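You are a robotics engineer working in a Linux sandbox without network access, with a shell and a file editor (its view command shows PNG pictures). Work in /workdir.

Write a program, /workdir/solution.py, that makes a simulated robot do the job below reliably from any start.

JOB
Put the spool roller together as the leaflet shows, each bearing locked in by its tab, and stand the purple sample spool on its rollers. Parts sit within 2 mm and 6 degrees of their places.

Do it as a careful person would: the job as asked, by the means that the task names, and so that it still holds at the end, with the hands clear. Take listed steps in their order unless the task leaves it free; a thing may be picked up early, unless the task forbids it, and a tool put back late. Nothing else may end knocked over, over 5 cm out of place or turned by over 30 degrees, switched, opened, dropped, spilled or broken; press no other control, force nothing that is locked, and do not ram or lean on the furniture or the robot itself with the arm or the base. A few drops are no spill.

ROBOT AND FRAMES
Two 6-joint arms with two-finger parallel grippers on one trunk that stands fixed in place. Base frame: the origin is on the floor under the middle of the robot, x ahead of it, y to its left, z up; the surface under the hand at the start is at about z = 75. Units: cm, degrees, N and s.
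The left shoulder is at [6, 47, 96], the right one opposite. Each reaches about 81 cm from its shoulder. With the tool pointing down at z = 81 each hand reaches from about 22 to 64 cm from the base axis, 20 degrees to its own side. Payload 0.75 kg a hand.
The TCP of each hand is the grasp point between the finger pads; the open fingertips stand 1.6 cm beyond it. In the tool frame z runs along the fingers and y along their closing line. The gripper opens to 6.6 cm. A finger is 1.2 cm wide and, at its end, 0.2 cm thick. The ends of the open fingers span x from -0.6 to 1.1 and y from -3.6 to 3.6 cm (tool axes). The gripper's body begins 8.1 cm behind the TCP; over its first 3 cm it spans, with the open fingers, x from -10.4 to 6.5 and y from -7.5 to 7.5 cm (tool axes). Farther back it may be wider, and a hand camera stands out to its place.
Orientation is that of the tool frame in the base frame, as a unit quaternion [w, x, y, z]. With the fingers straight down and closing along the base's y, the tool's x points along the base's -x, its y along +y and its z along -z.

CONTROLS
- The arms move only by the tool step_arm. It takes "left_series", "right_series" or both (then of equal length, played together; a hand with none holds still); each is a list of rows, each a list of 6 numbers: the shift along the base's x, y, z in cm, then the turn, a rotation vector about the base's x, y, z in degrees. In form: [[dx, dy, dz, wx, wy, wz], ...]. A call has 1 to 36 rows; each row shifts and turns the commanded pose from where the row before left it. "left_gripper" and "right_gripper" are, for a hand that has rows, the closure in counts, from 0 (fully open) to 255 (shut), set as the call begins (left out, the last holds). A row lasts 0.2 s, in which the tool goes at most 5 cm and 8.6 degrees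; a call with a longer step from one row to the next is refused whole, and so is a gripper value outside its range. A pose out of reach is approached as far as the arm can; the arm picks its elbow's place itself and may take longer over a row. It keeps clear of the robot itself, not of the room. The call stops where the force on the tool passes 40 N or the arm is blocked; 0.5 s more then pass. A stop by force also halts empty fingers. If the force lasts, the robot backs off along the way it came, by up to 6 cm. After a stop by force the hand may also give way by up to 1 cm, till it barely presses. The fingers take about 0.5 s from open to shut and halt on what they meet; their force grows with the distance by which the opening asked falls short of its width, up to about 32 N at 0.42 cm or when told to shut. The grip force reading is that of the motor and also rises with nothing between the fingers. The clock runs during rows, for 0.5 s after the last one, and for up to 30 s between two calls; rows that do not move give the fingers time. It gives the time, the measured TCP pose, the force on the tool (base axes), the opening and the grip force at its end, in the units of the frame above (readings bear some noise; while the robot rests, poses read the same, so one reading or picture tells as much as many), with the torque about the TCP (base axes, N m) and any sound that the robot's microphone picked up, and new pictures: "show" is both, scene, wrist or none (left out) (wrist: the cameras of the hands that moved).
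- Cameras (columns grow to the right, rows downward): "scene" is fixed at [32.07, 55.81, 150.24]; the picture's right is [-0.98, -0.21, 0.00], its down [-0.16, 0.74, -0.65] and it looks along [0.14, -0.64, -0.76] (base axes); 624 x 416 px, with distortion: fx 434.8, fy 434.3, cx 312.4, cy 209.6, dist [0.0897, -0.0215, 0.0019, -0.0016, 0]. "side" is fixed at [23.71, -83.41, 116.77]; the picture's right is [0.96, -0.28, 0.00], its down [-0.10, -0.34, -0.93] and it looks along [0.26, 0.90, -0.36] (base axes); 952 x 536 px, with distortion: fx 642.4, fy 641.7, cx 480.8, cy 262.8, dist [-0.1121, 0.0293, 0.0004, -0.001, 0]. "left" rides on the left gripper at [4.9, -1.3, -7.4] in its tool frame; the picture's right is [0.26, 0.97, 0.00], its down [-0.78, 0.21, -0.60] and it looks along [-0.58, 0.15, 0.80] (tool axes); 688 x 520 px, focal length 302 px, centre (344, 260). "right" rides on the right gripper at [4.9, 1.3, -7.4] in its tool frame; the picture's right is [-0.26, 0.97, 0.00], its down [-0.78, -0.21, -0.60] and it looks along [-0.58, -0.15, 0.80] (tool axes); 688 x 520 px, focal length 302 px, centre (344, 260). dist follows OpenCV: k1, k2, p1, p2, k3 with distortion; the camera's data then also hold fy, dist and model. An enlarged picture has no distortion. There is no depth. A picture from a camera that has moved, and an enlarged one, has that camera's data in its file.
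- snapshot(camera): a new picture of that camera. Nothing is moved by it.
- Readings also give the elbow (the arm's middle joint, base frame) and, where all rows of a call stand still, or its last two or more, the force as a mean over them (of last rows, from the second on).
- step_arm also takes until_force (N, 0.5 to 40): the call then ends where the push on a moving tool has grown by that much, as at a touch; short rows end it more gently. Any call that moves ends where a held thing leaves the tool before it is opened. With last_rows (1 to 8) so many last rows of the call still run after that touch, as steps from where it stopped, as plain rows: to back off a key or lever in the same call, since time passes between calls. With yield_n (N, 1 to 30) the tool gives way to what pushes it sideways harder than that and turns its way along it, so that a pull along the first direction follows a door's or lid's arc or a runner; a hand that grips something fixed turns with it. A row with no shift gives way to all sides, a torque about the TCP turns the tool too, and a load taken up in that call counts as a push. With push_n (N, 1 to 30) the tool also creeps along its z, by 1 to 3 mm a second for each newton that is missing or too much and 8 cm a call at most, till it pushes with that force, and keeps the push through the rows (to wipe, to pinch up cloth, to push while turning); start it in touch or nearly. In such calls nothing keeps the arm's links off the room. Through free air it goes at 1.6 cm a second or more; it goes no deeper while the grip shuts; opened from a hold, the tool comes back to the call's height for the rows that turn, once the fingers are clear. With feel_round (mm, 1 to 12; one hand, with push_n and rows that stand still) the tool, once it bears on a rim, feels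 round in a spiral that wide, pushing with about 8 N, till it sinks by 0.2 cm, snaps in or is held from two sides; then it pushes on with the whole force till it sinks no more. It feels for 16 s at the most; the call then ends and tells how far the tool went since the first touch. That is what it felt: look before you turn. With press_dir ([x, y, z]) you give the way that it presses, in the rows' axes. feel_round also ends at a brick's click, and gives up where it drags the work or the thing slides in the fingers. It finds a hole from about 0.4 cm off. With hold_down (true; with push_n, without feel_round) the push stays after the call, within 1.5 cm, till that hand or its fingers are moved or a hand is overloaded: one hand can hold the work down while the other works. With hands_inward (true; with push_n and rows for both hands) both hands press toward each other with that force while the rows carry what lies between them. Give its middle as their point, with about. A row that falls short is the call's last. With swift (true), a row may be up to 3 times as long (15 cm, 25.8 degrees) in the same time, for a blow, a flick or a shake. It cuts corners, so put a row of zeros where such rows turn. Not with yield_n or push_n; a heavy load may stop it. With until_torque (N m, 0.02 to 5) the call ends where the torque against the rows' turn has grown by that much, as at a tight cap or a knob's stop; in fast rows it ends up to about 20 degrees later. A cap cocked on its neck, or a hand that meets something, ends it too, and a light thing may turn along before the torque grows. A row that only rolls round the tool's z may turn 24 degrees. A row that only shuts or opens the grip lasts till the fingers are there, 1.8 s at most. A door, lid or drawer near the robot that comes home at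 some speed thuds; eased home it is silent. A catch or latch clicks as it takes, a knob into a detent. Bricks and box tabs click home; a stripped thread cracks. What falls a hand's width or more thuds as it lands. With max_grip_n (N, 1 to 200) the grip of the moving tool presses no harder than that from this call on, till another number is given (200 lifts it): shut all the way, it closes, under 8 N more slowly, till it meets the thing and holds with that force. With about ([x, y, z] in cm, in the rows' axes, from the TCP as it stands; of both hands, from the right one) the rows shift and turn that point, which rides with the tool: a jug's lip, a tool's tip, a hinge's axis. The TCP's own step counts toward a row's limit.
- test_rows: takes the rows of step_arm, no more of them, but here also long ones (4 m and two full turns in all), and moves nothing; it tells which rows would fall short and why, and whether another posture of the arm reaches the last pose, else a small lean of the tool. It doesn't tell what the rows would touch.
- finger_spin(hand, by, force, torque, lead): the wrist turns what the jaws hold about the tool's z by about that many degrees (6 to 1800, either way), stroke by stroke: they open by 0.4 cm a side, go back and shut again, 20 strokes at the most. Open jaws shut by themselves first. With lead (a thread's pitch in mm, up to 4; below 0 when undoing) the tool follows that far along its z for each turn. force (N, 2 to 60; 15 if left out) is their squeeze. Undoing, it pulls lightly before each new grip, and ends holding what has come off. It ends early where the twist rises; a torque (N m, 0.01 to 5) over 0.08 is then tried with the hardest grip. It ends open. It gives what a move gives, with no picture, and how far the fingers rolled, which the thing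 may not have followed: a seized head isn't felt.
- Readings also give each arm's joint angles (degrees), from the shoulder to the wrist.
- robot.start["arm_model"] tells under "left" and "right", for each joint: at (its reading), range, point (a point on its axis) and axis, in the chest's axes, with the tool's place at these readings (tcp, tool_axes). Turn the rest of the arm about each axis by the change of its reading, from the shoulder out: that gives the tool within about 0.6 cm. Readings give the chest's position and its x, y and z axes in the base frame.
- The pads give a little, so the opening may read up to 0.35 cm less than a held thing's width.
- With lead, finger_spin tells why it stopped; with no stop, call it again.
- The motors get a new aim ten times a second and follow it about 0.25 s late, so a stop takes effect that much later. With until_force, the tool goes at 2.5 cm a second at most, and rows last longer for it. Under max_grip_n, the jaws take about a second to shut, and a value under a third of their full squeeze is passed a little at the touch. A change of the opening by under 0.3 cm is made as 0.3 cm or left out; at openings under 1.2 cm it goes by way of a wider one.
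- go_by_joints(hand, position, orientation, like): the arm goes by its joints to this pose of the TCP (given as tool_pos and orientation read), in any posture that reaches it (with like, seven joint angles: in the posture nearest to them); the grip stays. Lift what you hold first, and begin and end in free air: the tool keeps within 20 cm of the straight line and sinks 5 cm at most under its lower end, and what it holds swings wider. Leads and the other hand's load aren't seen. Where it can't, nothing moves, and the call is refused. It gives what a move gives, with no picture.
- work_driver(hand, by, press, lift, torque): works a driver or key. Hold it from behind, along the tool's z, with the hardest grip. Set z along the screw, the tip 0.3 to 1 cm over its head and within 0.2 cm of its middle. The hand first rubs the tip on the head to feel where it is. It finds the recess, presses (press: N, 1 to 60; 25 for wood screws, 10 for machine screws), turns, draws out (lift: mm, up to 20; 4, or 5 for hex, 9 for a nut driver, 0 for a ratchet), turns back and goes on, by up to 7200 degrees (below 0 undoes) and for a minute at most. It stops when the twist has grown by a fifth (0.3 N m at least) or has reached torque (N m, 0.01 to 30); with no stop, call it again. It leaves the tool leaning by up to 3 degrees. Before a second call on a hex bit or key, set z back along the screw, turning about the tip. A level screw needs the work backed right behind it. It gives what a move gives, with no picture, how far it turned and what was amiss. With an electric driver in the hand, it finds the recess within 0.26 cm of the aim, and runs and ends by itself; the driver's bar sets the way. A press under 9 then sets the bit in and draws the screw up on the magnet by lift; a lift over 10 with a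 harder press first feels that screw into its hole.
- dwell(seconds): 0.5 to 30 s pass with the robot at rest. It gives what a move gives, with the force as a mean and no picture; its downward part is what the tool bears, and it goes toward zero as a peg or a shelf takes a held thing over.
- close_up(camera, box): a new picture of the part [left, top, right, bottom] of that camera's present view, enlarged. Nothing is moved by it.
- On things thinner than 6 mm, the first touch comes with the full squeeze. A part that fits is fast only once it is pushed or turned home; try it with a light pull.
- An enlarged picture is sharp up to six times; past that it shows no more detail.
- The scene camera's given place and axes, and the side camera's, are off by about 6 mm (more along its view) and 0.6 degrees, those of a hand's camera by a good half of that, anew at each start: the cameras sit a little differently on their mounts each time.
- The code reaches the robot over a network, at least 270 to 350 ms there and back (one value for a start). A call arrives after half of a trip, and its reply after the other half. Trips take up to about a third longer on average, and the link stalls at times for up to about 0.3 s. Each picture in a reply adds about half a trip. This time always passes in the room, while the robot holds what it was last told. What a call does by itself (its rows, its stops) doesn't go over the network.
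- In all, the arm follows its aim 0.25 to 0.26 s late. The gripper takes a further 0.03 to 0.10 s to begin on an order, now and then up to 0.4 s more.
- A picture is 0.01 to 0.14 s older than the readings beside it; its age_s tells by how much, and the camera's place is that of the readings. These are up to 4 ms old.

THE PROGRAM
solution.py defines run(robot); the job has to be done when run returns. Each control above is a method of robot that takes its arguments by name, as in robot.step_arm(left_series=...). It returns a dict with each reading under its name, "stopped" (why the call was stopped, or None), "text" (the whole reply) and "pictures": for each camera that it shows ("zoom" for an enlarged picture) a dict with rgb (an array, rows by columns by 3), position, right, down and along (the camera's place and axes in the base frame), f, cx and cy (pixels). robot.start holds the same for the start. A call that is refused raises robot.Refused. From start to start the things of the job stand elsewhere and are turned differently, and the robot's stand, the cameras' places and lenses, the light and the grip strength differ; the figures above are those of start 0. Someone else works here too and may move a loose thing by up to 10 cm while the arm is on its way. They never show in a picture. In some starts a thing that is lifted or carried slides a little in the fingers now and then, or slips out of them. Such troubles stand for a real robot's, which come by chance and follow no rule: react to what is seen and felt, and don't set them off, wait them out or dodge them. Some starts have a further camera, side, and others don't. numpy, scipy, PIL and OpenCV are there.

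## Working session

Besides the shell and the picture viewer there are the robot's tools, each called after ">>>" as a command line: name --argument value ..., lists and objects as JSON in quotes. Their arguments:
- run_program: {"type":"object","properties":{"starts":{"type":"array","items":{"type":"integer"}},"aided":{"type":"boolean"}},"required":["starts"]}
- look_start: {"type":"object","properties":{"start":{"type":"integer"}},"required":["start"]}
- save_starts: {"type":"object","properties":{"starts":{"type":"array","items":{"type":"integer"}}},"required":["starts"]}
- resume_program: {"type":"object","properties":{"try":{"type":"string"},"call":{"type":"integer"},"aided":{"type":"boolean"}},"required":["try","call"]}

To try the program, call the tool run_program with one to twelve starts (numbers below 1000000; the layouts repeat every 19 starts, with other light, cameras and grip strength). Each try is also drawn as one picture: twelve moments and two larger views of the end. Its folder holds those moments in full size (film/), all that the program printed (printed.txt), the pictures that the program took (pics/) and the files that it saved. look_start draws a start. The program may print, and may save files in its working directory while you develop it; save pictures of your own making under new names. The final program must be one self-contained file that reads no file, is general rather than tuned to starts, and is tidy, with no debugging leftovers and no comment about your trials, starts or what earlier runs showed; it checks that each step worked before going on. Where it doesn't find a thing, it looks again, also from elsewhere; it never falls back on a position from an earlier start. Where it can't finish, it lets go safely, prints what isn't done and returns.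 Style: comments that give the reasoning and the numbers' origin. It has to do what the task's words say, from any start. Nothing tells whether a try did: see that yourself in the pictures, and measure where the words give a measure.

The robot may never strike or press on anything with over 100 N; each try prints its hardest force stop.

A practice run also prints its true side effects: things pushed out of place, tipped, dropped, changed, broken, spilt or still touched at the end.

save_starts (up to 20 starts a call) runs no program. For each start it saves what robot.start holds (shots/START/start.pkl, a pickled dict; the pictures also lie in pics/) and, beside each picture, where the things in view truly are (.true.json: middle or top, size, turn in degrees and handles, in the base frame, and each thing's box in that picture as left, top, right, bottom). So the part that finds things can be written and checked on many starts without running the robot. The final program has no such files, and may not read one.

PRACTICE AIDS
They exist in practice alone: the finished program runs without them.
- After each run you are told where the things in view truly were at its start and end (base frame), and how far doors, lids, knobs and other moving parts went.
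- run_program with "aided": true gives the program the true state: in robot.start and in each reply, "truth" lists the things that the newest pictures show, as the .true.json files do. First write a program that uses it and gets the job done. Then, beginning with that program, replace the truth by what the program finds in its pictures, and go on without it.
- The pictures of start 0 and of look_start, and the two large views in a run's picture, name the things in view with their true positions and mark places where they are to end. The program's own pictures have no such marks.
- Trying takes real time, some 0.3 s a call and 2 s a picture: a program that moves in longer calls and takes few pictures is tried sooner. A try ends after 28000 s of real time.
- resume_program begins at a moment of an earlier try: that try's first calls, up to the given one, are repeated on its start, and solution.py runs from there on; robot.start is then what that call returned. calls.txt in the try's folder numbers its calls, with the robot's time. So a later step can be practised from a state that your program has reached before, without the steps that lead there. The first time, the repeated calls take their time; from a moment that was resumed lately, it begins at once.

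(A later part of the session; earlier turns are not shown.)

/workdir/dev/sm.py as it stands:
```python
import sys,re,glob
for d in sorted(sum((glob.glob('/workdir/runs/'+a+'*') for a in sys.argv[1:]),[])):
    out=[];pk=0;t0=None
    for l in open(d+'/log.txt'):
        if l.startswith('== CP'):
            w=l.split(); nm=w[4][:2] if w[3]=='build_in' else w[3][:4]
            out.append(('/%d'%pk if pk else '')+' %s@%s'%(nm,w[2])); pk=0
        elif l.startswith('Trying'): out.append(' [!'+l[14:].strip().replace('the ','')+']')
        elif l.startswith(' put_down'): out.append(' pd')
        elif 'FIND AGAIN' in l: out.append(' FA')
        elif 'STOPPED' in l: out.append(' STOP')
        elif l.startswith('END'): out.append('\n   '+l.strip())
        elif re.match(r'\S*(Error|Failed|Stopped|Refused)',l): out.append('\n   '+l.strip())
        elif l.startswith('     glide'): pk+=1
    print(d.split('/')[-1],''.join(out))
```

```bash
cd /workdir/dev; python3 sm.py 061 | grep -A1 "start26[148]" | cut -c1-700; sed -n '/CP 477/,/build_in tab/p' ../runs/061_start264/log.txt | grep -v "assembly" | cut -c1-150 | awk '!/push 0/ || NR%3==0' | head -120
```

```text
061_start261  get_@0 plac@127 pd fr@154/5 fr@188/3 ro@220/6 ro@251/6 be@287/2 be@319/1 push@347 be@388/2 be@422/1 push@451 ta@503/5 ta@543/5 ta@588/5 ta@628 pd [!tab does not go down] pd/4 push@702 ta@735/5 gu@780/3 sp@820/7 None@854 None@854
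   END t 1861 cpu 185 calls 856 pics 214 built 15
--
061_start264  get_@0 plac@143 pd fr@167/3 fr@202/3 ro@233/6 ro@263/6 be@294/1 be@321/2 push@356 be@394/1 be@426 pd/2 push@477 [!a bearing does not go home] push@540 [!a bearing does not go home] push@602 [!a bearing does not go home] push@659 ta@718/5 ta@756/5 ta@796 [!tab does not go in] pd/3 ta@847/5 ta@886/5 gu@927/3 sp@964/13 None@1005 None@1005
   END t 2366 cpu 274 calls 1007 pics 257 built 15
--
061_start268  get_@0 plac@132 pd fr@162/3 fr@193/3 ro@226/7 ro@260/5 be@300/1 be@329/1 push@363 be@409/1 be@439/2 push@472 ta@526/5 ta@562/5 ta@603/5 ta@647 pd [!tab does not go down] pd/4 push@722 ta@750/5 gu@795/3 sp@828/9 None@866 None@866
   END t 1877 cpu 193 calls 867 pics 219 built 15
== CP 477 push_home bearing t 1154 cpu 175 pics 158
  sits 481 left bearing True [-0.02 -0.01  0.02 -0.27 -0.    0.23] out 1.43 sp 0.79 sh 0.88 vw 0.94 col 1.00 p103_sits
  sits 483 right bearing True [ 0.02  0.14 -0.    0.12  0.   -0.38] out 1.59 sp 0.78 sh 0.85 vw 1.00 col 1.00 p105_sits
     push 0.3 0.3 -> 1.22 [-0.01  1.09 -0.28] [-0.03  1.36 -0.32] [-2.7  3.9  1.9] [-2.6 -1.9  2.8]
     push 0.14 0.3 -> 0.70 [ 0.14  0.61 -0.38] [ 0.02  0.78 -0.33] [-2.4  3.8  0.1] [-0.2 -1.2 -2.2]
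     push 0.14 1 -> 0.52 [ 0.    0.57 -0.25] [-0.08  0.47 -0.23] [ 4.2 -1.3 -2.6] [-0.3 -3.2  2.1]
     push 0.14 0.3 -> 0.39 [ 0.06  0.51 -0.22] [ 0.1   0.27 -0.36] [-1.   4.8  2.5] [-0.1 -2.3 -2.9]
     push -0.3 0 -> 0.59 [-0.43  0.69 -0.33] [ 0.26  0.5  -0.1 ] [ 4.1 -4.5 -2.3] [ 3.4  2.  -2.5]
     push 0.14 0.3 -> 0.47 [-0.07  0.58 -0.44] [-0.1   0.37 -0.44] [-3.2  4.1  1.4] [-2.3 -1.7  0.8]
     push -0.3 0 -> 0.64 [-0.13  0.78 -0.46] [ 0.17  0.49 -0.54] [ 3.1 -4.5 -2.5] [ 2.7  2.2 -1.9]
     push 0.14 0.3 -> 0.37 [0.25 0.49 0.01] [-0.09  0.26 -0.04] [-1.9  6.7  3.3] [ 1.2 -2.7 -0.2]
     push -0.3 0 -> 0.53 [-0.32  0.61 -0.  ] [0.14 0.44 0.16] [ 3.2 -3.6 -3.9] [ 1.4  0.5 -1.7]
     push 0.14 0.3 -> 0.44 [-0.06  0.54 -0.27] [-0.15  0.34 -0.29] [-2.9  4.6  2.9] [-1.3 -1.8  1.6]
     push 0.14 0.3 -> 0.41 [ 0.14  0.55 -0.26] [ 0.1   0.27 -0.44] [0.7 2.3 0.6] [-2.4 -4.4  1.6]
     push -0.3 0 -> 0.57 [-0.35  0.72 -0.33] [ 0.1   0.43 -0.07] [ 3.  -3.5 -3. ] [ 3.3  1.7 -3.2]
  sits 528 left bearing True [ 0.01 -1.3  -0.04 -0.47 -0.    0.13] out 0.17 sp 0.84 sh 0.91 vw 0.65 col 1.00 p107_sits
  sits 532 right bearing True [-0.02 -1.3  -0.02 -0.29 -0.   -0.26] out 0.17 sp 0.83 sh 0.92 vw 0.59 col 1.00 p109_sits
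  sits 536 left bearing True [-0.01 -0.92 -0.   12.86  0.55  0.11] out 0.53 sp 0.68 sh 0.88 vw 0.84 col 1.00 p111_sits
  sits 540 right bearing True [ 0.02 -1.29 -0.02 -0.19  0.    0.16] out 0.17 sp 0.80 sh 0.92 vw 0.62 col 1.00 p113_sits
Trying again: a bearing does not go home
  recover 540 [(6.57, array([-20.72, -27.54, -18.35,  39.58,   0.67, 175.36]))]
== CP 540 push_home bearing t 1306 cpu 190 pics 170
  sits 544 left bearing True [ 0.01 -0.91  0.   13.04  1.35  0.78] out 0.55 sp 0.71 sh 0.88 vw 0.79 col 1.00 p115_sits
  sits 546 right bearing True [ 0.01 -1.28 -0.02 -0.06 -0.   -0.13] out 0.18 sp 0.84 sh 0.92 vw 0.66 col 0.99 p117_sits
     push 0.14 0.3 -> 0.88 [-0.12  1.06 -0.51] [-0.04  0.71 -0.25] [-2.3  3.1  1.7] [-2.8 -2.   2.7]
     push 0.14 0.3 -> 0.45 [ 0.08  0.78 -0.45] [-0.09  0.11 -0.32] [-3.6  3.7  0.2] [-1.9 -2.7  1.9]
     push 0.14 1 -> 0.38 [ 0.2   0.64 -0.36] [ 0.    0.12 -0.31] [-1.4  4.8  2.2] [-2.1 -4.2  0.8]
     push -0.3 0 -> 0.56 [-0.09  0.87 -0.57] [ 0.17  0.25 -0.18] [ 2.6 -4.6 -1.9] [ 2.5  2.1 -4. ]
     push 0.14 0.3 -> 0.39 [-0.1   0.68 -0.32] [-0.12  0.11 -0.47] [-2.6  1.6 -0.9] [-1.8 -2.1 -1.9]
     push -0.3 0 -> 0.55 [-0.08  0.79 -0.54] [ 0.23  0.31 -0.37] [ 2.8 -4.2 -2.8] [ 2.6  1.5 -2.9]
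     push 0.14 0.3 -> 0.30 [-0.    0.5   0.18] [ 0.01  0.09 -0.15] [-1.3  4.   1.5] [-2.1 -3.3  1. ]
     push -0.3 0 -> 0.60 [-0.04  0.94 -0.06] [ 0.29  0.26 -0.03] [ 2.9 -3.6 -3.6] [ 2.8  2.2 -2.2]
     push 0.14 4 -> 0.33 [ 0.01  0.54 -0.23] [ 0.16  0.11 -0.4 ] [0.5 9.3 2.9] [ 1.  -7.   2.3]
     push -0.3 0 -> 0.61 [-0.07  0.9  -0.35] [ 0.11  0.31 -0.27] [ 3.6 -3.8 -2.6] [ 2.8  1.6 -2. ]
  sits 590 left bearing True [ 0.01 -1.3  -0.03 -0.39 -0.    0.1 ] out 0.17 sp 0.87 sh 0.92 vw 0.63 col 1.00 p119_sits
  sits 594 right bearing True [-0.   -1.3  -0.03 -0.31 -0.   -0.22] out 0.17 sp 0.85 sh 0.90 vw 0.57 col 1.00 p121_sits
  sits 598 left bearing True [-0.   -0.92 -0.   12.46 -1.32  0.36] out 0.53 sp 0.71 sh 0.90 vw 0.82 col 1.00 p123_sits
  sits 602 right bearing True [ 0.03 -1.21  0.08  0.46 -0.    1.47] out 0.19 sp 0.92 sh 0.76 vw 0.83 col 1.00 p125_sits
Trying again: a bearing does not go home
  recover 602 [(6.57, array([-20.73, -27.62, -18.43,  39.79,   0.23, 174.9 ]))]
== CP 602 push_home bearing t 1454 cpu 204 pics 182
  sits 606 left bearing True [ 0.01 -0.91  0.02 12.66  1.29  1.26] out 0.54 sp 0.73 sh 0.90 vw 0.79 col 1.00 p127_sits
  sits 608 right bearing True [ 0.01 -1.28 -0.01 -0.04  0.   -0.25] out 0.17 sp 0.86 sh 0.94 vw 0.61 col 1.00 p129_sits
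     push 0.14 0.3 -> 0.45 [ 0.16  0.54 -0.41] [ 0.02  0.36 -0.37] [-2.7  6.5  0.9] [-0.7 -1.5 -0.7]
     push 0.14 1 -> 0.40 [ 0.15  0.64 -0.67] [-0.17  0.16 -0.26] [ 4.4 -1.8 -2. ] [-2.  -4.1 -0.9]
     push -0.3 0 -> 0.55 [-0.27  0.78 -0.48] [ 0.19  0.33 -0.31] [ 3.3 -3.5 -2.3] [ 2.9  1.5 -2.1]
     push 0.14 0.3 -> 0.37 [ 0.11  0.59 -0.54] [-0.13  0.16 -0.46] [-3.3  5.6  2.1] [ 0.7 -3.8 -0.2]
     push -0.3 0 -> 0.51 [-0.05  0.68 -0.42] [ 0.08  0.35 -0.34] [ 2.5 -4.3 -2.3] [ 2.7  1.8 -3. ]
     push 0.14 0.3 -> 0.34 [-0.1   0.51 -0.07] [-0.06  0.18 -0.  ] [-0.1  1.4 -2.7] [-0.8 -1.1 -3.1]
     push 0.14 2 -> 0.29 [0.15 0.46 0.06] [0.13 0.12 0.02] [ 4.2 -0.2 -3.1] [ 0.2 -4.3  0.2]
     push -0.3 0 -> 0.46 [-0.4   0.7   0.04] [ 0.28  0.22 -0.01] [ 3.4 -4.  -3.2] [ 2.8  1.8 -2.1]
     push 0.14 0.3 -> 0.36 [-0.08  0.58 -0.48] [-0.18  0.15 -0.3 ] [-3.3  6.5  2.1] [-0.1 -2.9 -0.6]
     push -0.3 0 -> 0.51 [ 0.    0.81 -0.37] [ 0.08  0.22 -0.17] [ 3.1 -3.  -2.6] [ 1.7  1.8 -3.1]
  sits 647 left bearing True [ 0.01 -1.29 -0.02 -0.35  0.    0.08] out 0.17 sp 0.86 sh 0.90 vw 0.61 col 1.00 p131_sits
  sits 651 right bearing True [-0.01 -1.29 -0.02 -0.25 -0.   -0.31] out 0.17 sp 0.83 sh 0.92 vw 0.57 col 0.99 p133_sits
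  sits 655 left bearing True [-0.   -0.91  0.02 12.   -0.   -0.17] out 0.53 sp 0.73 sh 0.90 vw 0.84 col 1.00 p135_sits
  sits 659 right bearing True [ 0.01 -1.3  -0.03 -0.35 -0.    0.23] out 0.17 sp 0.82 sh 0.94 vw 0.62 col 1.00 p137_sits
Trying again: a bearing does not go home
  recover 659 [(6.6, array([-20.66, -27.6 , -18.46,  39.55,   0.13, 174.7 ]))]
== CP 659 push_home bearing t 1596 cpu 218 pics 194
  sits 663 left bearing True [-0.   -0.91  0.02 12.12  0.01  0.15] out 0.53 sp 0.73 sh 0.92 vw 0.79 col 1.00 p139_sits
  sits 665 right bearing True [ 0.01 -1.27 -0.01 -0.02 -0.   -0.18] out 0.18 sp 0.85 sh 0.94 vw 0.62 col 1.00 p141_sits
     push 0.14 0.3 -> 0.83 [-0.15  0.89 -0.5 ] [-0.05  0.76 -0.27] [-3.4  4.2  2.9] [ 0.  -1.4 -0.4]
     push 0.14 0.3 -> 0.46 [ 0.14  0.54 -0.38] [-0.08  0.38 -0.25] [-3.   4.6  0.5] [-0.4 -2.6 -0.1]
     push 0.14 1 -> 0.39 [-0.04  0.59 -0.58] [ 0.1   0.18 -0.37] [ 3.1 -0.2 -1.3] [-2.5 -4.6  2.5]
     push -0.3 0 -> 0.57 [-0.27  0.81 -0.43] [ 0.19  0.34 -0.22] [ 2.4 -2.5 -3.6] [ 2.7  2.4 -2.3]
     push 0.14 0.3 -> 0.39 [-0.05  0.63 -0.47] [-0.18  0.15 -0.5 ] [-1.8  3.7  2.8] [-2.7 -3.2  0.2]
     push -0.3 0 -> 0.55 [-0.21  0.77 -0.44] [ 0.2   0.34 -0.47] [ 2.8 -4.6 -3.1] [ 2.   1.9 -2.3]
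     push 0.14 0.3 -> 0.27 [0.19 0.35 0.22] [-0.03  0.2  -0.1 ] [-1.7  6.1  1.4] [ 3.1 -0.8 -2.6]
     push -0.3 0 -> 0.46 [-0.29  0.59 -0.08] [0.33 0.33 0.06] [ 2.8 -4.2 -3. ] [ 2.   2.4 -2.5]
     push 0.14 0.3 -> 0.34 [-0.23  0.41 -0.26] [-0.07  0.26 -0.36] [-3.9  3.9  2.4] [-1.8 -1.2  1.8]
     push 0.14 4 -> 0.11 [-0.35  0.1  -0.39] [ 0.08  0.12 -0.23] [2.7 4.  0.5] [ 3.5 -5.9 -0.3]
     push -0.3 0 -> 0.26 [-0.16  0.23 -0.23] [ 0.16  0.28 -0.18] [ 3.1 -3.3 -2.9] [ 2.9  2.6 -3.4]
  sits 706 left bearing True [ 0.01 -1.27 -0.01 -0.46  0.03 -0.15] out 0.18 sp 0.84 sh 0.90 vw 0.63 col 1.00 p143_sits
  sits 710 right bearing True [-0.   -1.26 -0.01 -0.23 -0.   -0.28] out 0.20 sp 0.83 sh 0.92 vw 0.63 col 1.00 p145_sits
  sits 714 left bearing True [-0.   -1.31 -0.04 -0.32 -0.   -0.23] out 0.17 sp 0.83 sh 0.88 vw 0.60 col 1.00 p147_sits
  sits 718 right bearing True [ 0.01 -1.27  0.01 -0.08 -0.   -0.02] out 0.18 sp 0.84 sh 0.91 vw 0.64 col 1.00 p149_sits
== CP 718 build_in tab t 1740 cpu 232 pics 206
```

```bash
cd /workdir/dev; ls; cat build.sh; wc -l src/*; diff -rq src src_bak17
```

```text
a1.py
a2.py
a3.py
astcmp.py
base.py
base_fit.pkl
bearing_fit.pkl
build.sh
cal.pkl
chaos.py
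chaos2.py
cmp.py
cp.py
dbg.py
dev.py
e.py
e1.py
e10.py
e11.py
e12.py
e13.py
e14.py
e15.py
e16.py
e17.py
e18.py
e19.py
e2.py
e20.py
e21.py
e22.py
e23.py
e24.py
e25.py
e26.py
e27.py
e28.py
e29.py
e3.py
e30.py
e4.py
e5.py
e6.py
e7.py
e8.py
e9.py
ed.py
f1.py
f2.py
fn.sh
frame_fit.pkl
full.py
geo.py
guide_fit.pkl
h1.py
h2.py
holds.pkl
ld.py
lib.py
lib_before.py
lint.py
log.txt
m_fing.py
m_frame.py
m_rest.py
mc.py
mc_bearing.pkl
mc_frame.pkl
mc_guide.pkl
mc_roller.pkl
mc_spool.pkl
mc_tab.pkl
mkhold.py
mont.py
off.py
olddev.py
quiet.py
rawof.py
roller_fit.pkl
shape.py
sm.py
solution_048.py
solution_050.py
spool_fit.pkl
src
src_bak1
src_bak10
src_bak11
src_bak12
src_bak13
src_bak13b
src_bak14
src_bak15
src_bak16
src_bak17
src_bak2
src_bak3
src_bak4
src_bak5
src_bak6
src_bak7
src_bak8
src_bak9
t1.py
t10.py
t11.py
t12.py
t13.py
t14.py
t2.py
t20.py
t21.py
t22.py
t23.py
t24.py
t25.py
t26.py
t27.py
t3.py
t4.py
t5.py
t6.py
t7.py
t8.py
t9.py
tab_fit.pkl
thold.py
truth.pkl
tsits.py
tsits2.py
tsits3.py
vh.py
x.py
#!/bin/sh
# usage: build.sh [dev tail files]
cd /workdir/dev; cat src/*.py > lib.py; cat lib.py "$@" > ../solution.py
   122 src/10_geo.py
   383 src/20_shapes.py
   281 src/30_arm.py
   310 src/40_vision.py
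   172 src/50_kinds.py
    67 src/60_calib.py
   322 src/70_cell.py
   217 src/80_plan.py
   229 src/85_hands.py
   605 src/90_job.py
  2708 total
```

```bash
cd /workdir/dev; cat src/90_job.py | head -330
```

```text
# ------------------------------------------------------------------------------------------ The job

# From the shapes: how high over its seat a part first meets the rim of what it goes into.
RIMS = {FRAME: 0.9, ROLLER: 2.9, BEARING: 0.5, TAB: 2.2, GUIDE: 0.9, SPOOL: 0.44}
# Offsets to try at a rim, round a hole or across a slot. The rims' chamfers catch a part from 1.5 mm off,
# and the errors of the part in the hand and of its place add up to 3 mm at worst.
ROUND = [(0, 0)] * 2 + [*polygon(0, 0.1, 4), (0, 0), *polygon(0, 0.18, 6), (0, 0), *polygon(0, 0.28, 8)]
ACROSS = [(0, y) for y in (0, 0.14, -0.14, 0, 0.28, -0.28, 0.14, -0.14, 0.4, -0.4)]
# Pushing fingers lean by 48 degrees: their tips then pass over the cradle, and the hand clears the bench.
PUSH_WAY = rot((-48, 0, 0)) @ -UP
# The two tool poses, in a bearing's axes, that lay the tips' edge level across its face.
PUSHES = [grasp_pose(np.array([0, 0.45, -0.11]), m * np.cross(X, PUSH_WAY), PUSH_WAY, 0) for m in (1, -1)]
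# A bearing is short for its width: pushed at its middle it tips over, and then binds like a drawer.
# So it is pushed low, and in rounds, as it comes free when the push lets up: (height, righting, force).
PUSH_ROUNDS = ((-0.3, 3, 1), (-0.45, 3, 2), (0, 0, 2), (-0.3, 0, 4))
# This far out and up, a pushing hand's camera has the whole bearing in view.
STAND_BY = (4.5, 2.8)


class Pusher:
    """One hand's shut fingertips before a bearing.

    Places are in the axes of the housing, and tell where the bearing's middle would be if it touched the tips.
    """

    def __init__(self, arm, place, base):
        # Where the tab is in, the hand only backs the frame up, on the blade 3.7 mm before the bearing.
        self.arm, self.backing = arm, place.locked
        self.axis = base @ place.T @ pose(at=(0.37 * self.backing - CRADLE_Y) * Y)
        self.stance = min(PUSHES, key=lambda P: strain(arm, self.axis @ P))
        self.out, self.trim, self.spot = place.out, np.zeros(3), np.zeros(3)
        self.proud = -(inv(place.T) @ place.thing.seat)[:3, 1] * (1, 0, 1)

    def choose_spot(self, height, righting):
        """Push at that height, and toward where a canted bearing stands proud; cradle and rails set the limits."""
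        if not self.backing:
            self.spot = np.clip(height * UP + righting * self.proud, (-0.2, 0, -0.45), (0.2, 0, 0.5))

    def tool(self, out, up=0.0):
        return self.axis @ pose(at=self.spot + self.trim + (0, out, up)) @ self.stance

    @property
    def tip(self):
        return (inv(self.axis) @ self.arm.tool @ inv(self.stance))[:3, 3]


def push(pushers, step, force):
    """Move both tips in by step, and press with force besides; gives their mean distance from the frames' middles."""
    play({p.arm: p.arm.pressing(p.tool(p.tip[1] - step), -force * p.axis[:3, 1]) for p in pushers})
    for p in pushers:
        # A tip that strays from its spot is steered back by about half of that.
        p.trim -= (p.tip - p.spot) * (0.6, 0, 0.5)
    return np.mean([p.tip[1] for p in pushers])


class Job(Hands):
    """Building the spool roller."""

    def __init__(self, robot):
        super().__init__(robot)
        self.foot = Place(BASE, np.eye(4), [])
        self.groups = leaflet(self.foot)
        self.places = [self.foot, *itertools.chain(*self.groups)]

    @property
    def base(self):
        return self.foot.thing

    def built(self):
        return [thing for thing in self.things if thing.seat is not None]

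    def set_base(self, T):
        """Note where the base is, and with it all that is built on it."""
        for thing in self.built():
            thing.T = T @ thing.seat

    def place_base(self):
        """Stand the base between the trays with its slots pointing ahead, so that each arm has one frame's side."""
        if self.missing([BASE]):
            self.survey()
        base, = self.all(BASE)
        (x, y), (u, v) = (tray[:2, 3] for tray in self.trays)
        # Near the robot, where leaning hands still reach it from both sides, but clear of the bench's edge.
        middle = (max(min(x, u) - 3.4, 34), (y + v) / 2 - np.clip((y + v) / 2, -1.5, 1.5), TABLE)
        # Farther out, the guide's hole has to be at the near end to be in reach.
        goals = [pose((0, 0, turn), middle) for turn in ((0, 180) if middle[0] < 42 else (0,))]

        def handy():
            steps = [apart(goal, base.T) for goal in goals]
            return any(norm(step[:3]) < 3 and abs(step[5]) < 15 for step in steps)

        if self.holder() and self.holder().held is not base and not handy():
            self.put_aside(self.holder())
        if any(arm.held is base for arm in self.arms) or not handy():
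            self.put_down(self.holder() or self.fetch(BASE, goals), goals)
        if not handy():
            raise Failed('the base does not stand where both arms can work at it')
        self.foot.thing, base.seat = base, np.eye(4)

    def holder(self):
        """The arm that holds a part, if any; never do both."""
        return next((arm for arm in self.arms if arm.held), None)

    def facing(self, thing):
        """The arm on a built-in part's side of the base, which can look into the housings there."""
        return self.left if thing.centre[1] > self.base.centre[1] else self.right

    def see_assembly(self, arm, anchors, reach=1.2, turns=(0, -4, 4)):
        """Find what is built so far, and then the anchors alone; gives whether both show."""
        # A part that may sit wrongly would draw the fit away.
        built = [place.thing for place in self.places if place.thing and not place.unchecked]
        whole = joined(FRAME if len(built) > 1 else BASE, [(t.shape, t.seat) for t in built])
        part = joined(anchors[0].kind, [(place.thing.shape, place.thing.seat) for place in anchors])
        picture = arm.picture(carry(self.base.T, part.shape.centre), part.shape.radius + reach)
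        guesses = [about(self.base.centre, (0, 0, turn)) @ level(self.base.T, TABLE) for turn in turns]
        T, _, share = picture.match(whole, guesses, reach, self.blockers(arm, picture, *built), 2)
        if share < 0.6:
            return False
        self.set_base(T)
        # The base lies flat, but a frame sways in its slot.
        start, sway = (level(T, T[2, 3]), 0.2) if part.name == 'base' else (T, 2)
        T, info, share = picture.best_fit(part, [start], [spread([0.2, 0.2, 0.2, sway, sway, 2])],
                                          self.blockers(arm, picture, *(place.thing for place in anchors)))
        if share < 0.6:
            return False
        self.set_base(fuse(level(T, TABLE), spread([1, 1, 0.08, 1, 1, 5]), T, info)[0])
        return True

    def locate(self, arm, anchors):
        """See the assembly from where the arm is, or from beside that if the load is in the way."""
        here, things = arm.tool, [place.thing for place in anchors]
        T = self.vantage(arm, here, Group([(t.shape, t.seat) for t in things]), self.base.T, 0.4, *things)
        if norm(T[:3, 3] - here[:3, 3]) > 1:
            self.travel(arm, T, alone=False)
        if self.see_assembly(arm, anchors):
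            return
        # Someone may have moved it by 10 cm, so it is sought from high up. Its two ends look
        # too much alike from there, so the one that has turned less is taken for the same.
        for turn, arm in itertools.product((10, 170, 80, -70), sorted(self.arms, key=lambda arm: bool(arm.held))):
            if self.view(arm, self.base.centre, arm.sight(self.base.centre, turn, 20), 36):
                if self.see_assembly(arm, [self.foot], 12, sorted(range(-88, 89, 8), key=abs)):
                    if len(self.built()) == 1:
                        # While nothing stands on it, it is found like any loose part, and can be put back.
                        base, self.foot.thing = self.base, None
                        base.seat = None
                        self.find_again(base)
                    raise Failed('the base did not show where it had been')
        raise Failed('the base is not to be found')

    def tool_for(self, arm, place, *by, motion=np.eye(4)):
        """The tool's pose that has the held part so far from its place, in the place's axes, after a motion."""
        return self.base.T @ place.T @ pose(at=by) @ motion @ inv(arm.hold)

    def offset(self, arm, place, motion=np.eye(4)):
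        """How far the held part is from its place, in the place's axes: the converse of tool_for."""
        return (inv(self.base.T @ place.T) @ arm.tool @ arm.hold @ inv(motion))[:3, 3]

    def line_up(self, arm, place):
        """See where the place is now, and hover over it."""
        self.locate(arm, place.anchors)
        T = self.tool_for(arm, place, 0, 0, RIMS[place.kind] + 2)
        if norm(T[:3, 3] - arm.tool[:3, 3]) > 1:
            self.travel(arm, T)

    def aim_anew(self, arm, place):
        """Lift the part, and measure it and its place once more."""
        arm.move(self.tool_for(arm, place, 0, 0, RIMS[place.kind] + 2), speed=1)
        if not self.see_hold(arm):
            raise Failed(f'the {place.kind.name} has slid')
        self.line_up(arm, place)

    def lean_on(self, arm, place, T, force):
        """Go to the tool pose T, and push on from there with a force in the place's axes."""
        play({arm: arm.pressing(T, (self.base.T @ place.T)[:3, :3] @ force, 5)})

    def peck(self, arm, place, offsets, motion=np.eye(4)):
        """Lower the part on its place, at one offset after the other, till it sinks past the rim."""
        rim, trim, doubt = RIMS[place.kind], np.zeros(2), 0
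        for offset in offsets:
            if doubt >= 4:
                self.aim_anew(arm, place)
                doubt = 0
            # The joints scatter by as much as the offsets differ; trim takes out what the hand misses by.
            for _ in range(3):
                x, y = offset - trim
                arm.move(self.tool_for(arm, place, x, y, rim + 0.8, motion=motion), speed=1, rest=1)
                arm.glide(self.tool_for(arm, place, x, y, rim + 0.15, motion=motion))
                miss = self.offset(arm, place, motion)[:2] - offset
                if norm(miss) > 0.6:
                    raise Failed(f'the {place.kind.name} is held off its place')
                trim += 0.6 * miss
                if norm(miss) < 0.15:
                    break
            arm.glide(self.tool_for(arm, place, x, y, rim - 0.55, motion=motion))
            # On the rim the part stays up, in the opening it follows: half of the way tells them apart.
            before, sunk = -math.inf, rim - self.offset(arm, place, motion)[2]
            while before + 0.12 < sunk <= 0.28:
                # It is pressed on as long as it follows. More force would turn a frame in the fingers.
                arm.press(-(3.5 if place.kind is FRAME else 5) * UP)
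                before, sunk = sunk, rim - self.offset(arm, place, motion)[2]
            if sunk > 0.28:
                return
            # A part that has sunk only a little may have moved in the fingers.
            doubt += 4 if sunk > 0.15 else 1
        raise Failed(f'the {place.kind.name} does not go in')

    def straight_in(self, arm, place):
        """Put the guide into its hole, or the spool between the rollers' flanges."""
        self.peck(arm, place, ROUND)
        self.seat(arm, place)

    def centre_in(self, arm, place):
        """Stand the spool on the rollers, midway between their flanges: it has nearly 3 mm of play to each side."""
        self.straight_in(arm, place)
        x, y, z = self.offset(arm, place)
        # Lifted by a third of the flanges' height, it is laid against one pair and then the other.
        stops = []
        for side in (1, -1):
            self.lean_on(arm, place, self.tool_for(arm, place, x, y + 0.5 * side, z + 0.15), 0.5 * side * Y)
            stops.append(self.offset(arm, place)[1])
        # It is set down again and again, each time with the aim corrected by most of what the hand missed by.
        wanted, trim = np.array([x, np.mean(stops), z]), np.zeros(3)
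        for _ in range(6):
            for up in (0.15, -0.1):
                arm.glide(self.tool_for(arm, place, *wanted - trim + up * UP))
            miss = self.offset(arm, place) - wanted
            if abs(miss[1]) < 0.06 and miss[2] < 0.15:
                break
            trim += miss * (0, 0.6, 0.5)
        # On a flange it would be 4 mm higher.
        if miss[2] > 0.25:
            raise Failed('the spool does not come down on the rollers')

    def end_in(self, arm, place):
        """Put a frame in: one end dips into the slot and is laid against the slot's end; then the other follows.

        That leaves only the way across the slot to be found by trying.
        """
        def motion(side, x, tilt):
            """The first end so far beyond its place, and the other one raised."""
            return pose(at=x * side * X) @ about((5.2 * side, 0, 0), (0, tilt * side, 0))

        def tool(side, y, x, tilt):
            return self.tool_for(arm, place, 0, y, RIMS[FRAME] - 0.55, motion=motion(side, x, tilt))

        # Tilted by 5 degrees, the second end stays 9 mm higher and so over the rim.
        side = min((1, -1), key=lambda side: strain(arm, tool(side, 0, -0.5, 5)))
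        self.peck(arm, place, ACROSS, motion(side, -0.5, 5))
        y = self.offset(arm, place)[1]
        # 1 N holds it to the slot's end, and is too little to push the base along.
        for x, tilt, down in ((-0.1, 5, 0), (0.1, 4, 0), (0.1, 1.5, 0.5), (0.05, 0, 1.5)):
            self.lean_on(arm, place, tool(side, y, x, tilt), (side, 0, -down))
        self.seat(arm, place)

    def tilt_in(self, arm, place):
        """Put a roller in: one flange goes first and is laid against its frame, which leaves room for the other.

        The flanges have 1.7 mm of play between the frames; tilted by 12 degrees, the second is still over the top.
        """
        def tool(side, up, tilt, y):
            """The first flange so high over its seat, and so far toward the middle."""
            return self.tool_for(arm, place, 0, y * side, up, motion=about((0, -3 * side, 0), (tilt * side, 0, 0)))

        side = min((1, -1), key=lambda side: strain(arm, tool(side, 2.1, 12, 0)))
        arm.move(tool(side, 3.3, 12, 0.15))
        arm.settle(tool(side, 3.3, 12, 0.15), carry(arm.hold, (0, -3 * side, -1.3)))
        for step in ((2.1, 12, 0.15), (2.05, 12, -0.2), (1.9, 0, -0.15), (1.0, 0, -0.05)):
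            arm.glide(tool(side, *step))
        # A flange that stands on a frame keeps the roller 2.9 cm up.
        if self.offset(arm, place)[2] > 2.3:
            raise Failed('the roller does not go in')
        self.seat(arm, place)

    def cradle(self, arm, place):
        """Set the bearing on its cradle, as far in as the rails let the fingers.

        It goes in just above the cradle and then straight down: dragged, it would turn in the fingers.
        """
        tips = np.vstack([finger_sections(side)[0] for side in (-1, 1)])
        inmost = CRADLE_Y + carry(inv(arm.hold), tips)[:, 1].min()
        # The tips keep 1.3 mm off the rails; more than 1 mm out, the bearing would topple off the cradle's end.
        wanted = np.array([0, np.clip(RAILS_Y + 0.13 - inmost, 0.02, 0.1)])
        arm.move(self.tool_for(arm, place, 0, 0.6, 2.2), rest=1)
        arm.move(self.tool_for(arm, place, 0, 0.5, 0.8), speed=0.8)
        x, y = wanted
        # Each try corrects half of the last one's miss, and is a little easier to satisfy.
        for slack in (0.07, 0.09, 0.11, 0.13, 0.15):
            arm.glide(self.tool_for(arm, place, x, y, 0.45))
            arm.settle(self.tool_for(arm, place, x, y, 0.45))
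            self.lean_on(arm, place, self.tool_for(arm, place, x, y, 0), -0.5 * UP)
            *miss, z = self.offset(arm, place) - (*wanted, 0)
            if z > 0.1:
                self.lean_on(arm, place, self.tool_for(arm, place, x, y, 0), -1.2 * UP)
                *miss, z = self.offset(arm, place) - (*wanted, 0)
            if abs(miss[0]) < 0.3 and -0.2 < miss[1] < slack and z < 2 * slack:
                return
            x, y = np.clip((x, y) - 0.5 * np.array(miss), wanted - 0.2, wanted + 0.2)
        raise Failed('the bearing does not lie in its cradle')

    def corner_in(self, arm, place):
        """Put a tab in: one corner dips in first and finds the frame's face and its post; then the other follows.

        The channel is only 0.5 mm wider and 0.6 mm thicker than the blade, less than the joints scatter.
        """
        def tool(side, x, y, dip, tilt, swing=0.0):
            """The first corner so far toward its post, out and under the rim; the other one raised and swung out."""
            turn = np.array([0, tilt, -swing]) * side
            return self.tool_for(arm, place, x * side, y, RIMS[TAB] - dip, motion=about((1.5 * side, 0, 0), turn))

        def corner():
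            """Where that corner has got to, in the same terms; z is negative under the rim."""
            tab = inv(self.base.T @ place.T) @ arm.tool @ arm.hold
            return carry(tab, (1.5 * side, 0, 0)) * (side, 1, 1) - (1.5, 0, RIMS[TAB])

        # Tilted by 18 degrees, the second corner stays 9 mm higher and so over the rails.
        side = min((1, -1), key=lambda side: strain(arm, tool(side, 0, 0, 0, 18)))
        # How far the tab hangs out of the fingers shows by a touch on top of the frame.
        arm.move(tool(side, -0.4, -TAB_Y, -0.9, 18), speed=1.5)
        arm.settle(tool(side, -0.4, -TAB_Y, -0.9, 18))
        arm.glide(tool(side, -0.4, -TAB_Y, 0.35, 18))
        arm.hold = inv(arm.tool) @ shifted(arm.tool @ arm.hold, -np.clip(corner()[2], -0.2, 0.6) * UP)
        # The corner goes down in the open between the lips, where a miss of 3 mm does no harm.
        arm.glide(tool(side, -0.4, -TAB_Y, -0.6, 18), tool(side, -0.75, 0.45, -0.6, 18), speed=0.6)
        arm.settle(tool(side, -0.75, 0.45, -0.6, 18), carry(arm.hold, (1.5 * side, 0, 0)))
        arm.glide(tool(side, -0.75, 0.45, 0.55, 18), speed=0.35)
        # The frame sways in its slot, by up to 4 mm at the top, before it stops the blade.
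        face = 0.3
        for count in range(6):
            self.lean_on(arm, place, tool(side, -0.75, face - 0.18, 0.55, 18), -0.4 * Y)
            before, face = face, corner()[1]
```

```bash
cd /workdir/dev; cat src/90_job.py | tail -n +331
```

```text
            # Friction in the joints can feel like the face, so a stop well short of it has to be repeated.
            if face > before - 0.08 and (face < 0.1 or count > 1):
                break
        if not -0.75 < face < 0.35 or corner()[2] > -0.25:
            raise Failed('the tab does not find the face of the frame')
        # 1 N holds the blade to its post; twice that would push the base along.
        hug = np.array([0.9 * side, -0.4, 0])
        self.lean_on(arm, place, tool(side, -0.15, face, 0.55, 18), hug)
        # The second corner clears its post from a tilt of 10 degrees on, if swung from 1 degree in to 2 out.
        for swing in (0.7, 3, -1.5, 5):
            for x, dip, tilt in ((-0.08, 0.42, 10), (-0.03, 0.42, 5), (-0.03, 0.85, 3.5)):
                self.lean_on(arm, place, tool(side, x, face, dip, tilt, swing), hug)
            if corner()[2] < -0.42:
                break
        else:
            raise Failed('the tab does not go in')
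        self.lean_on(arm, place, tool(side, 0, face + 0.05, 1.1, 0, swing / 2), -UP)
        if corner()[2] > -0.75:
            # It stands on the bearing, 5 mm under the rim: lift it, and go down along the rails' lips instead.
            for dip, down in ((0.3, 0), (1.1, 1)):
                self.lean_on(arm, place, tool(side, 0, face + 0.3, dip, 0), (0, 0.6, -down))
        # Outside the lips the blade would be 6 mm from the face.
        if corner()[1] > face + 0.5:
            raise Failed('the tab is not between its rails')
        try:
            self.seat(arm, place)
        except Failed:
            place.barred = True
            raise

    def seat(self, arm, place):
        """Go down to the seat in steps too short to build up much force, and rock the part if it binds."""
        x, y, top = self.offset(arm, place)
        for z in np.linspace(top, -0.2, 1 + math.ceil(abs(top + 0.2) / 0.8))[1:]:
            arm.glide(self.tool_for(arm, place, x, y, z), speed=0.35)
            if self.offset(arm, place)[2] > z + 0.45:
                break
        # 1.5 N sideways frees the part and is too little to shift the base, which the 6 N hold down.
        for x, y in ((0, 0), (1, 0), (-1, 0), (0, 1), (0, -1), (0, 0)):
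            if self.offset(arm, place)[2] < 0.15:
                return
            arm.press(self.base.T[:3, :3] @ (1.5 * x, 1.5 * y, -6))
        # Less than this may be a slide in the fingers. Drawn out again, a part that is home could
        # wedge and take the whole assembly along; so it is let go, and the picture decides.
        if self.offset(arm, place)[2] > 0.8:
            raise Failed(f'the {place.kind.name} does not go down')

    def build_in(self, group):
        """Put one more part of this group at its place."""
        free, kind = [place for place in group if not place.thing], group[0].kind
        goals = [self.base.T @ place.T for place in free]
        arm = self.holder() or self.fetch(kind, goals)
        place, thing = free[self.bring(arm, goals, RIMS[kind] + 2)], arm.held
        self.line_up(arm, place)
        ways_in = {FRAME: self.end_in, ROLLER: self.tilt_in, BEARING: self.cradle, TAB: self.corner_in,
                   GUIDE: self.straight_in, SPOOL: self.centre_in}
        ways_in[kind](arm, place)
        self.let_go(arm)
        place.thing, thing.seat = thing, place.T
        self.inspect(arm, place)

    def sits(self, arm, place):
        """Whether a picture shows the part at its place, or None if it shows too little of it.

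        A bearing may be anywhere along its cradle, and canted. The spool has play between the
        rollers' flanges, but leans only where it stands on one of them.
        """
        thing, kind, T0 = place.thing, place.kind, self.base.T @ place.T
        picture = arm.picture(thing.centre, thing.shape.radius + 1.1)
        others = self.blockers(arm, picture, thing)
        # With the four deviations allowed below, any other part may be 3 mm or 8 degrees off. The slots
        # leave it less than that, and a part that has not gone in is off by 5 mm or more.
        starts, slide, cant = [np.eye(4)], 0.08, 2
        if kind is BEARING:
            ways = [(y, 0, 0) for y in np.arange(BEARING_Y, 1.9, 0.27)] + [(0.5, *turn) for turn in polygon(0, 13, 8)]
            starts, slide, cant = [pose((x, 0, z), (y - CRADLE_Y) * Y) for y, x, z in ways], 2, 20
        elif kind is FRAME:
            # With one end left on the rim, its other end would still fit.
            starts += [about((5.2 * side, 0, 0), (0, 5.5 * side, 0)) for side in (1, -1)]
        elif kind is SPOOL:
            starts, slide, cant = [pose(at=y * Y) for y in (-0.2, 0, 0.2)], 0.15, 0.6
        fit = picture.best_fit(kind, [T0 @ T for T in starts], [spread([0.05, 0.1, 0.05, 3, 3, 3], T0)], others)

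        def believed(view):
            # In the shade an empty housing is as red as a seal, and has a round edge too.
            return (picture.shows(kind, fit[0], fit[2], others, view)
                    and (kind is not BEARING or picture.steely(fit[0], others)))

        if kind is BEARING and not believed(0):
            # On the cradle it may also lean against the rails, or on the stub.
            slumped = [T0 @ pose((x, 0, z)) for x in (-20, 10, 25, 40) for z in (-25, 0, 25)]
            fit = max(fit, picture.match(kind, slumped, 0.8, others), key=lambda fit: picture.merit(kind, fit, others))
        T, misfit = fuse(T0, spread([0.08, slide, 0.08, cant, cant, cant], T0), *fit[:2])
        if misfit > 4 or not believed(0.3):
            return None if min(picture.in_view(kind.shape, U, others) for U in (fit[0], thing.T)) < 0.36 else False
        if kind is BEARING:
            thing.seat = inv(self.base.T) @ T
            self.set_base(self.base.T)
        # Nothing holds the spool to the 2 mm that are asked, and a picture tells them to about 0.5 mm.
        return bool(kind is not SPOOL or abs((inv(T0) @ fit[0])[1, 3]) < 0.14)

    def inspect(self, arm, place, dropped=False):
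        """Check that a part sits at its place, from other sides too if need be; else note where it is.

        One that was put in has the benefit of the doubt; one that has dropped must show well.
        """
        thing, place.unchecked, doubts = place.thing, True, int(dropped)
        # First from where the hand is, if that shows enough; then from outside the part's own frame.
        for turn in (None, -40, 10, -80):
            if turn is None:
                view, hiding = View(arm.tool @ arm.mount), arm.fingers() + self.bodies(thing)
                if (dropped or norm(view.camera[:3, 3] - thing.centre) > 30
                        or view.in_view(thing.shape, thing.T, hiding) < 0.25):
                    continue
            else:
                arm = self.facing(thing)
                if not self.view(arm, thing.centre, arm.sight(thing.centre, turn, 38), 14 + 2 * thing.shape.radius):
                    continue
            self.locate(arm, place.anchors)
            verdict = self.sits(arm, place)
            if verdict:
                doubts = 0
                break
            doubts += verdict is False
        place.unchecked = False
        if doubts:
            place.thing, thing.seat = None, None
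            if not self.look(arm, thing, 1.5):
                self.find_again(thing)
            raise Failed(f'the {thing.kind.name} does not sit right')

    def stand_by(self, pushers):
        """Bring each hand before the bearing on its side; the nearer one first, as it is in the other's way."""
        for p in sorted(pushers, key=lambda p: norm((p.arm.tool[:3, 3] - self.base.centre)[:2])):
            self.travel(p.arm, p.tool(*STAND_BY), alone=False)

    def push_home(self, pair):
        """Push two facing bearings in with both hands at once, so that the base stays where it is."""
        pair, pushers = sorted(pair, key=lambda place: -place.thing.centre[1]), []
        self.stand_by([Pusher(arm, place, self.base.T) for arm, place in zip(self.arms, pair)])
        for arm, place in zip(self.arms, pair):
            self.inspect(arm, place.lock if place.locked else place)
            pushers.append(Pusher(arm, place, self.base.T))
        self.stand_by(pushers)
        for p in pushers:
            p.choose_spot(*PUSH_ROUNDS[0][:2])
            p.arm.move(p.tool(p.out + 1.6, 1.0), gap=0, rest=3)
            p.arm.move(p.tool(p.out + 0.6), speed=1)
            p.arm.settle(p.tool(p.out + 0.6))
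        for height, righting, force in PUSH_ROUNDS:
            least, idle = math.inf, 0
            for p in pushers:
                p.choose_spot(height, righting)
            # Steps of 3 mm along the cradle and of 1.4 mm in the pocket, till two in a row gain nothing.
            while idle < 2:
                out = push(pushers, 0.3 if 1.2 < least < math.inf else 0.14, force if idle else 0.3)
                least, idle = min(least, out), idle + 1 if out > least - 0.04 else 0
            push(pushers, -0.3, 0)
            if least < BEARING_Y - 0.03:
                break
        for p in pushers:
            p.arm.glide(p.tool(max(1.5, p.tip[1] + 0.5), 0.4), speed=0.5)
            p.arm.move(p.tool(*STAND_BY))
            p.arm.grip(OPEN)
        for place in pair:
            place.lock.barred = False
        # The push squeezes the frames too, which may shift the other pair.
        for place in self.places:
            if place.kind is BEARING and place.thing and not place.locked:
                self.inspect(self.facing(place.thing), place)
        if not all(place.home for place in pair):
            raise Failed('a bearing does not go home')

    def get_ready(self):
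        """Calibrate the arms and find all parts."""
        for arm in self.arms:
            arm.take_aim()
        for arm in self.arms:
            self.park(arm)
            arm.find_skew()
        self.calibrate()
        self.survey()

    def next_step(self):
        """The first thing in the leaflet's order that is not done, as a function, or None."""
        if not self.trays:
            return self.get_ready
        if not self.base:
            return self.place_base
        for place in self.places:
            if place.unchecked:
                return functools.partial(self.inspect, self.facing(place.thing), place)
        for group in self.groups:
            if not all(place.thing for place in group):
                return functools.partial(self.build_in, group)
            if not all(place.home for place in group):
                return functools.partial(self.push_home, group)
        return None

    def trace(self, arm, thing):
        """Find a part that has slipped out of this hand; from just over its place, it may have dropped in."""
        for place in self.places if self.base else []:
            T = self.base.T @ place.T
            beside = norm((carry(T, thing.shape.centre) - thing.centre)[:2])
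            # The hand stops a good centimetre after the part has left it.
            if place.kind is thing.kind and not place.thing and beside < 1.5:
                place.thing, thing.seat, thing.T = thing, place.T, T
                return self.inspect(arm, place, dropped=True)
        thing.T = thing.kind.settled(thing.T, self.floor(thing.centre, thing.kind))
        self.find_again(thing)

    def recover(self, failures):
        """Draw back from where a step failed, and see to a part that is lost or won't go in.

        After every third failure in a row, a held part is laid down, to be taken afresh. A tab is
        after each: it may have turned in the fingers, which the camera can't tell.
        """
        for arm in self.arms:
            thing, T = arm.held, arm.tool
            if thing and arm.gap < arm.grasp.width / 2:
                arm.put_off()
                arm.move(shifted(T, 3 * UP), speed=1)
                self.trace(arm, thing)
            elif T[2, 3] < TABLE + 9 or clearance(arm.body(T, arm.gap), self.bodies()) < 1:
                arm.move(shifted(T, 3 * UP) if thing else back_off(T, 4), speed=1)
        kind = self.holder() and self.holder().held.kind
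        if kind is TAB or (kind and failures % 3 == 0):
            self.put_aside(self.holder())

    def work(self):
        """Do step after step; one that fails is taken up again from what is seen then.

        It gives up after ten failures in a row, which is three fresh grasps, or after thirty in all.
        """
        in_a_row = 0
        for _ in range(30):
            try:
                if in_a_row:
                    self.recover(in_a_row)
                while step := self.next_step():
                    step()
                    in_a_row = 0
                return
            except Exception as trouble:
                print('Trying again:', trouble)
                in_a_row += 1
                if in_a_row > 9:
                    return

    def leave(self):
        """Lay down what a hand still holds, and take both hands out of the way."""
        for _ in range(3):
            try:
                if self.next_step():
                    self.recover(0)
                for arm in sorted(self.arms, key=lambda arm: abs(arm.tool[1, 3])):
                    self.park(arm)
                return
            except Exception as trouble:
                print('While drawing back:', trouble)

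    def undone(self):
        """How many parts of each name are not at their places."""
        return collections.Counter(place.kind.name for place in self.places
                                   if not place.thing or place.unchecked or not place.home)


def run(robot):
    job = Job(robot)
    job.work()
    job.leave()
    if job.undone():
        print('Not in place:', ', '.join(f'{count} x {name}' for name, count in job.undone().items()))
    else:
        print('The spool roller is put together, and the spool stands on its rollers.')
```

```bash
cd /workdir; ls -d */ | head -30; ls runs 2>/dev/null | tail -3; cat dev/sm.py | head -30
```

```text
dev/
pics/
runs/
shots/
start0/
061_start270
061_start271
061_start272
import sys,re,glob
for d in sorted(sum((glob.glob('/workdir/runs/'+a+'*') for a in sys.argv[1:]),[])):
    out=[];pk=0;t0=None
    for l in open(d+'/log.txt'):
        if l.startswith('== CP'):
            w=l.split(); nm=w[4][:2] if w[3]=='build_in' else w[3][:4]
            out.append(('/%d'%pk if pk else '')+' %s@%s'%(nm,w[2])); pk=0
        elif l.startswith('Trying'): out.append(' [!'+l[14:].strip().replace('the ','')+']')
        elif l.startswith(' put_down'): out.append(' pd')
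        elif 'FIND AGAIN' in l: out.append(' FA')
        elif 'STOPPED' in l: out.append(' STOP')
        elif l.startswith('END'): out.append('\n   '+l.strip())
        elif re.match(r'\S*(Error|Failed|Stopped|Refused)',l): out.append('\n   '+l.strip())
        elif l.startswith('     glide'): pk+=1
    print(d.split('/')[-1],''.join(out))
```

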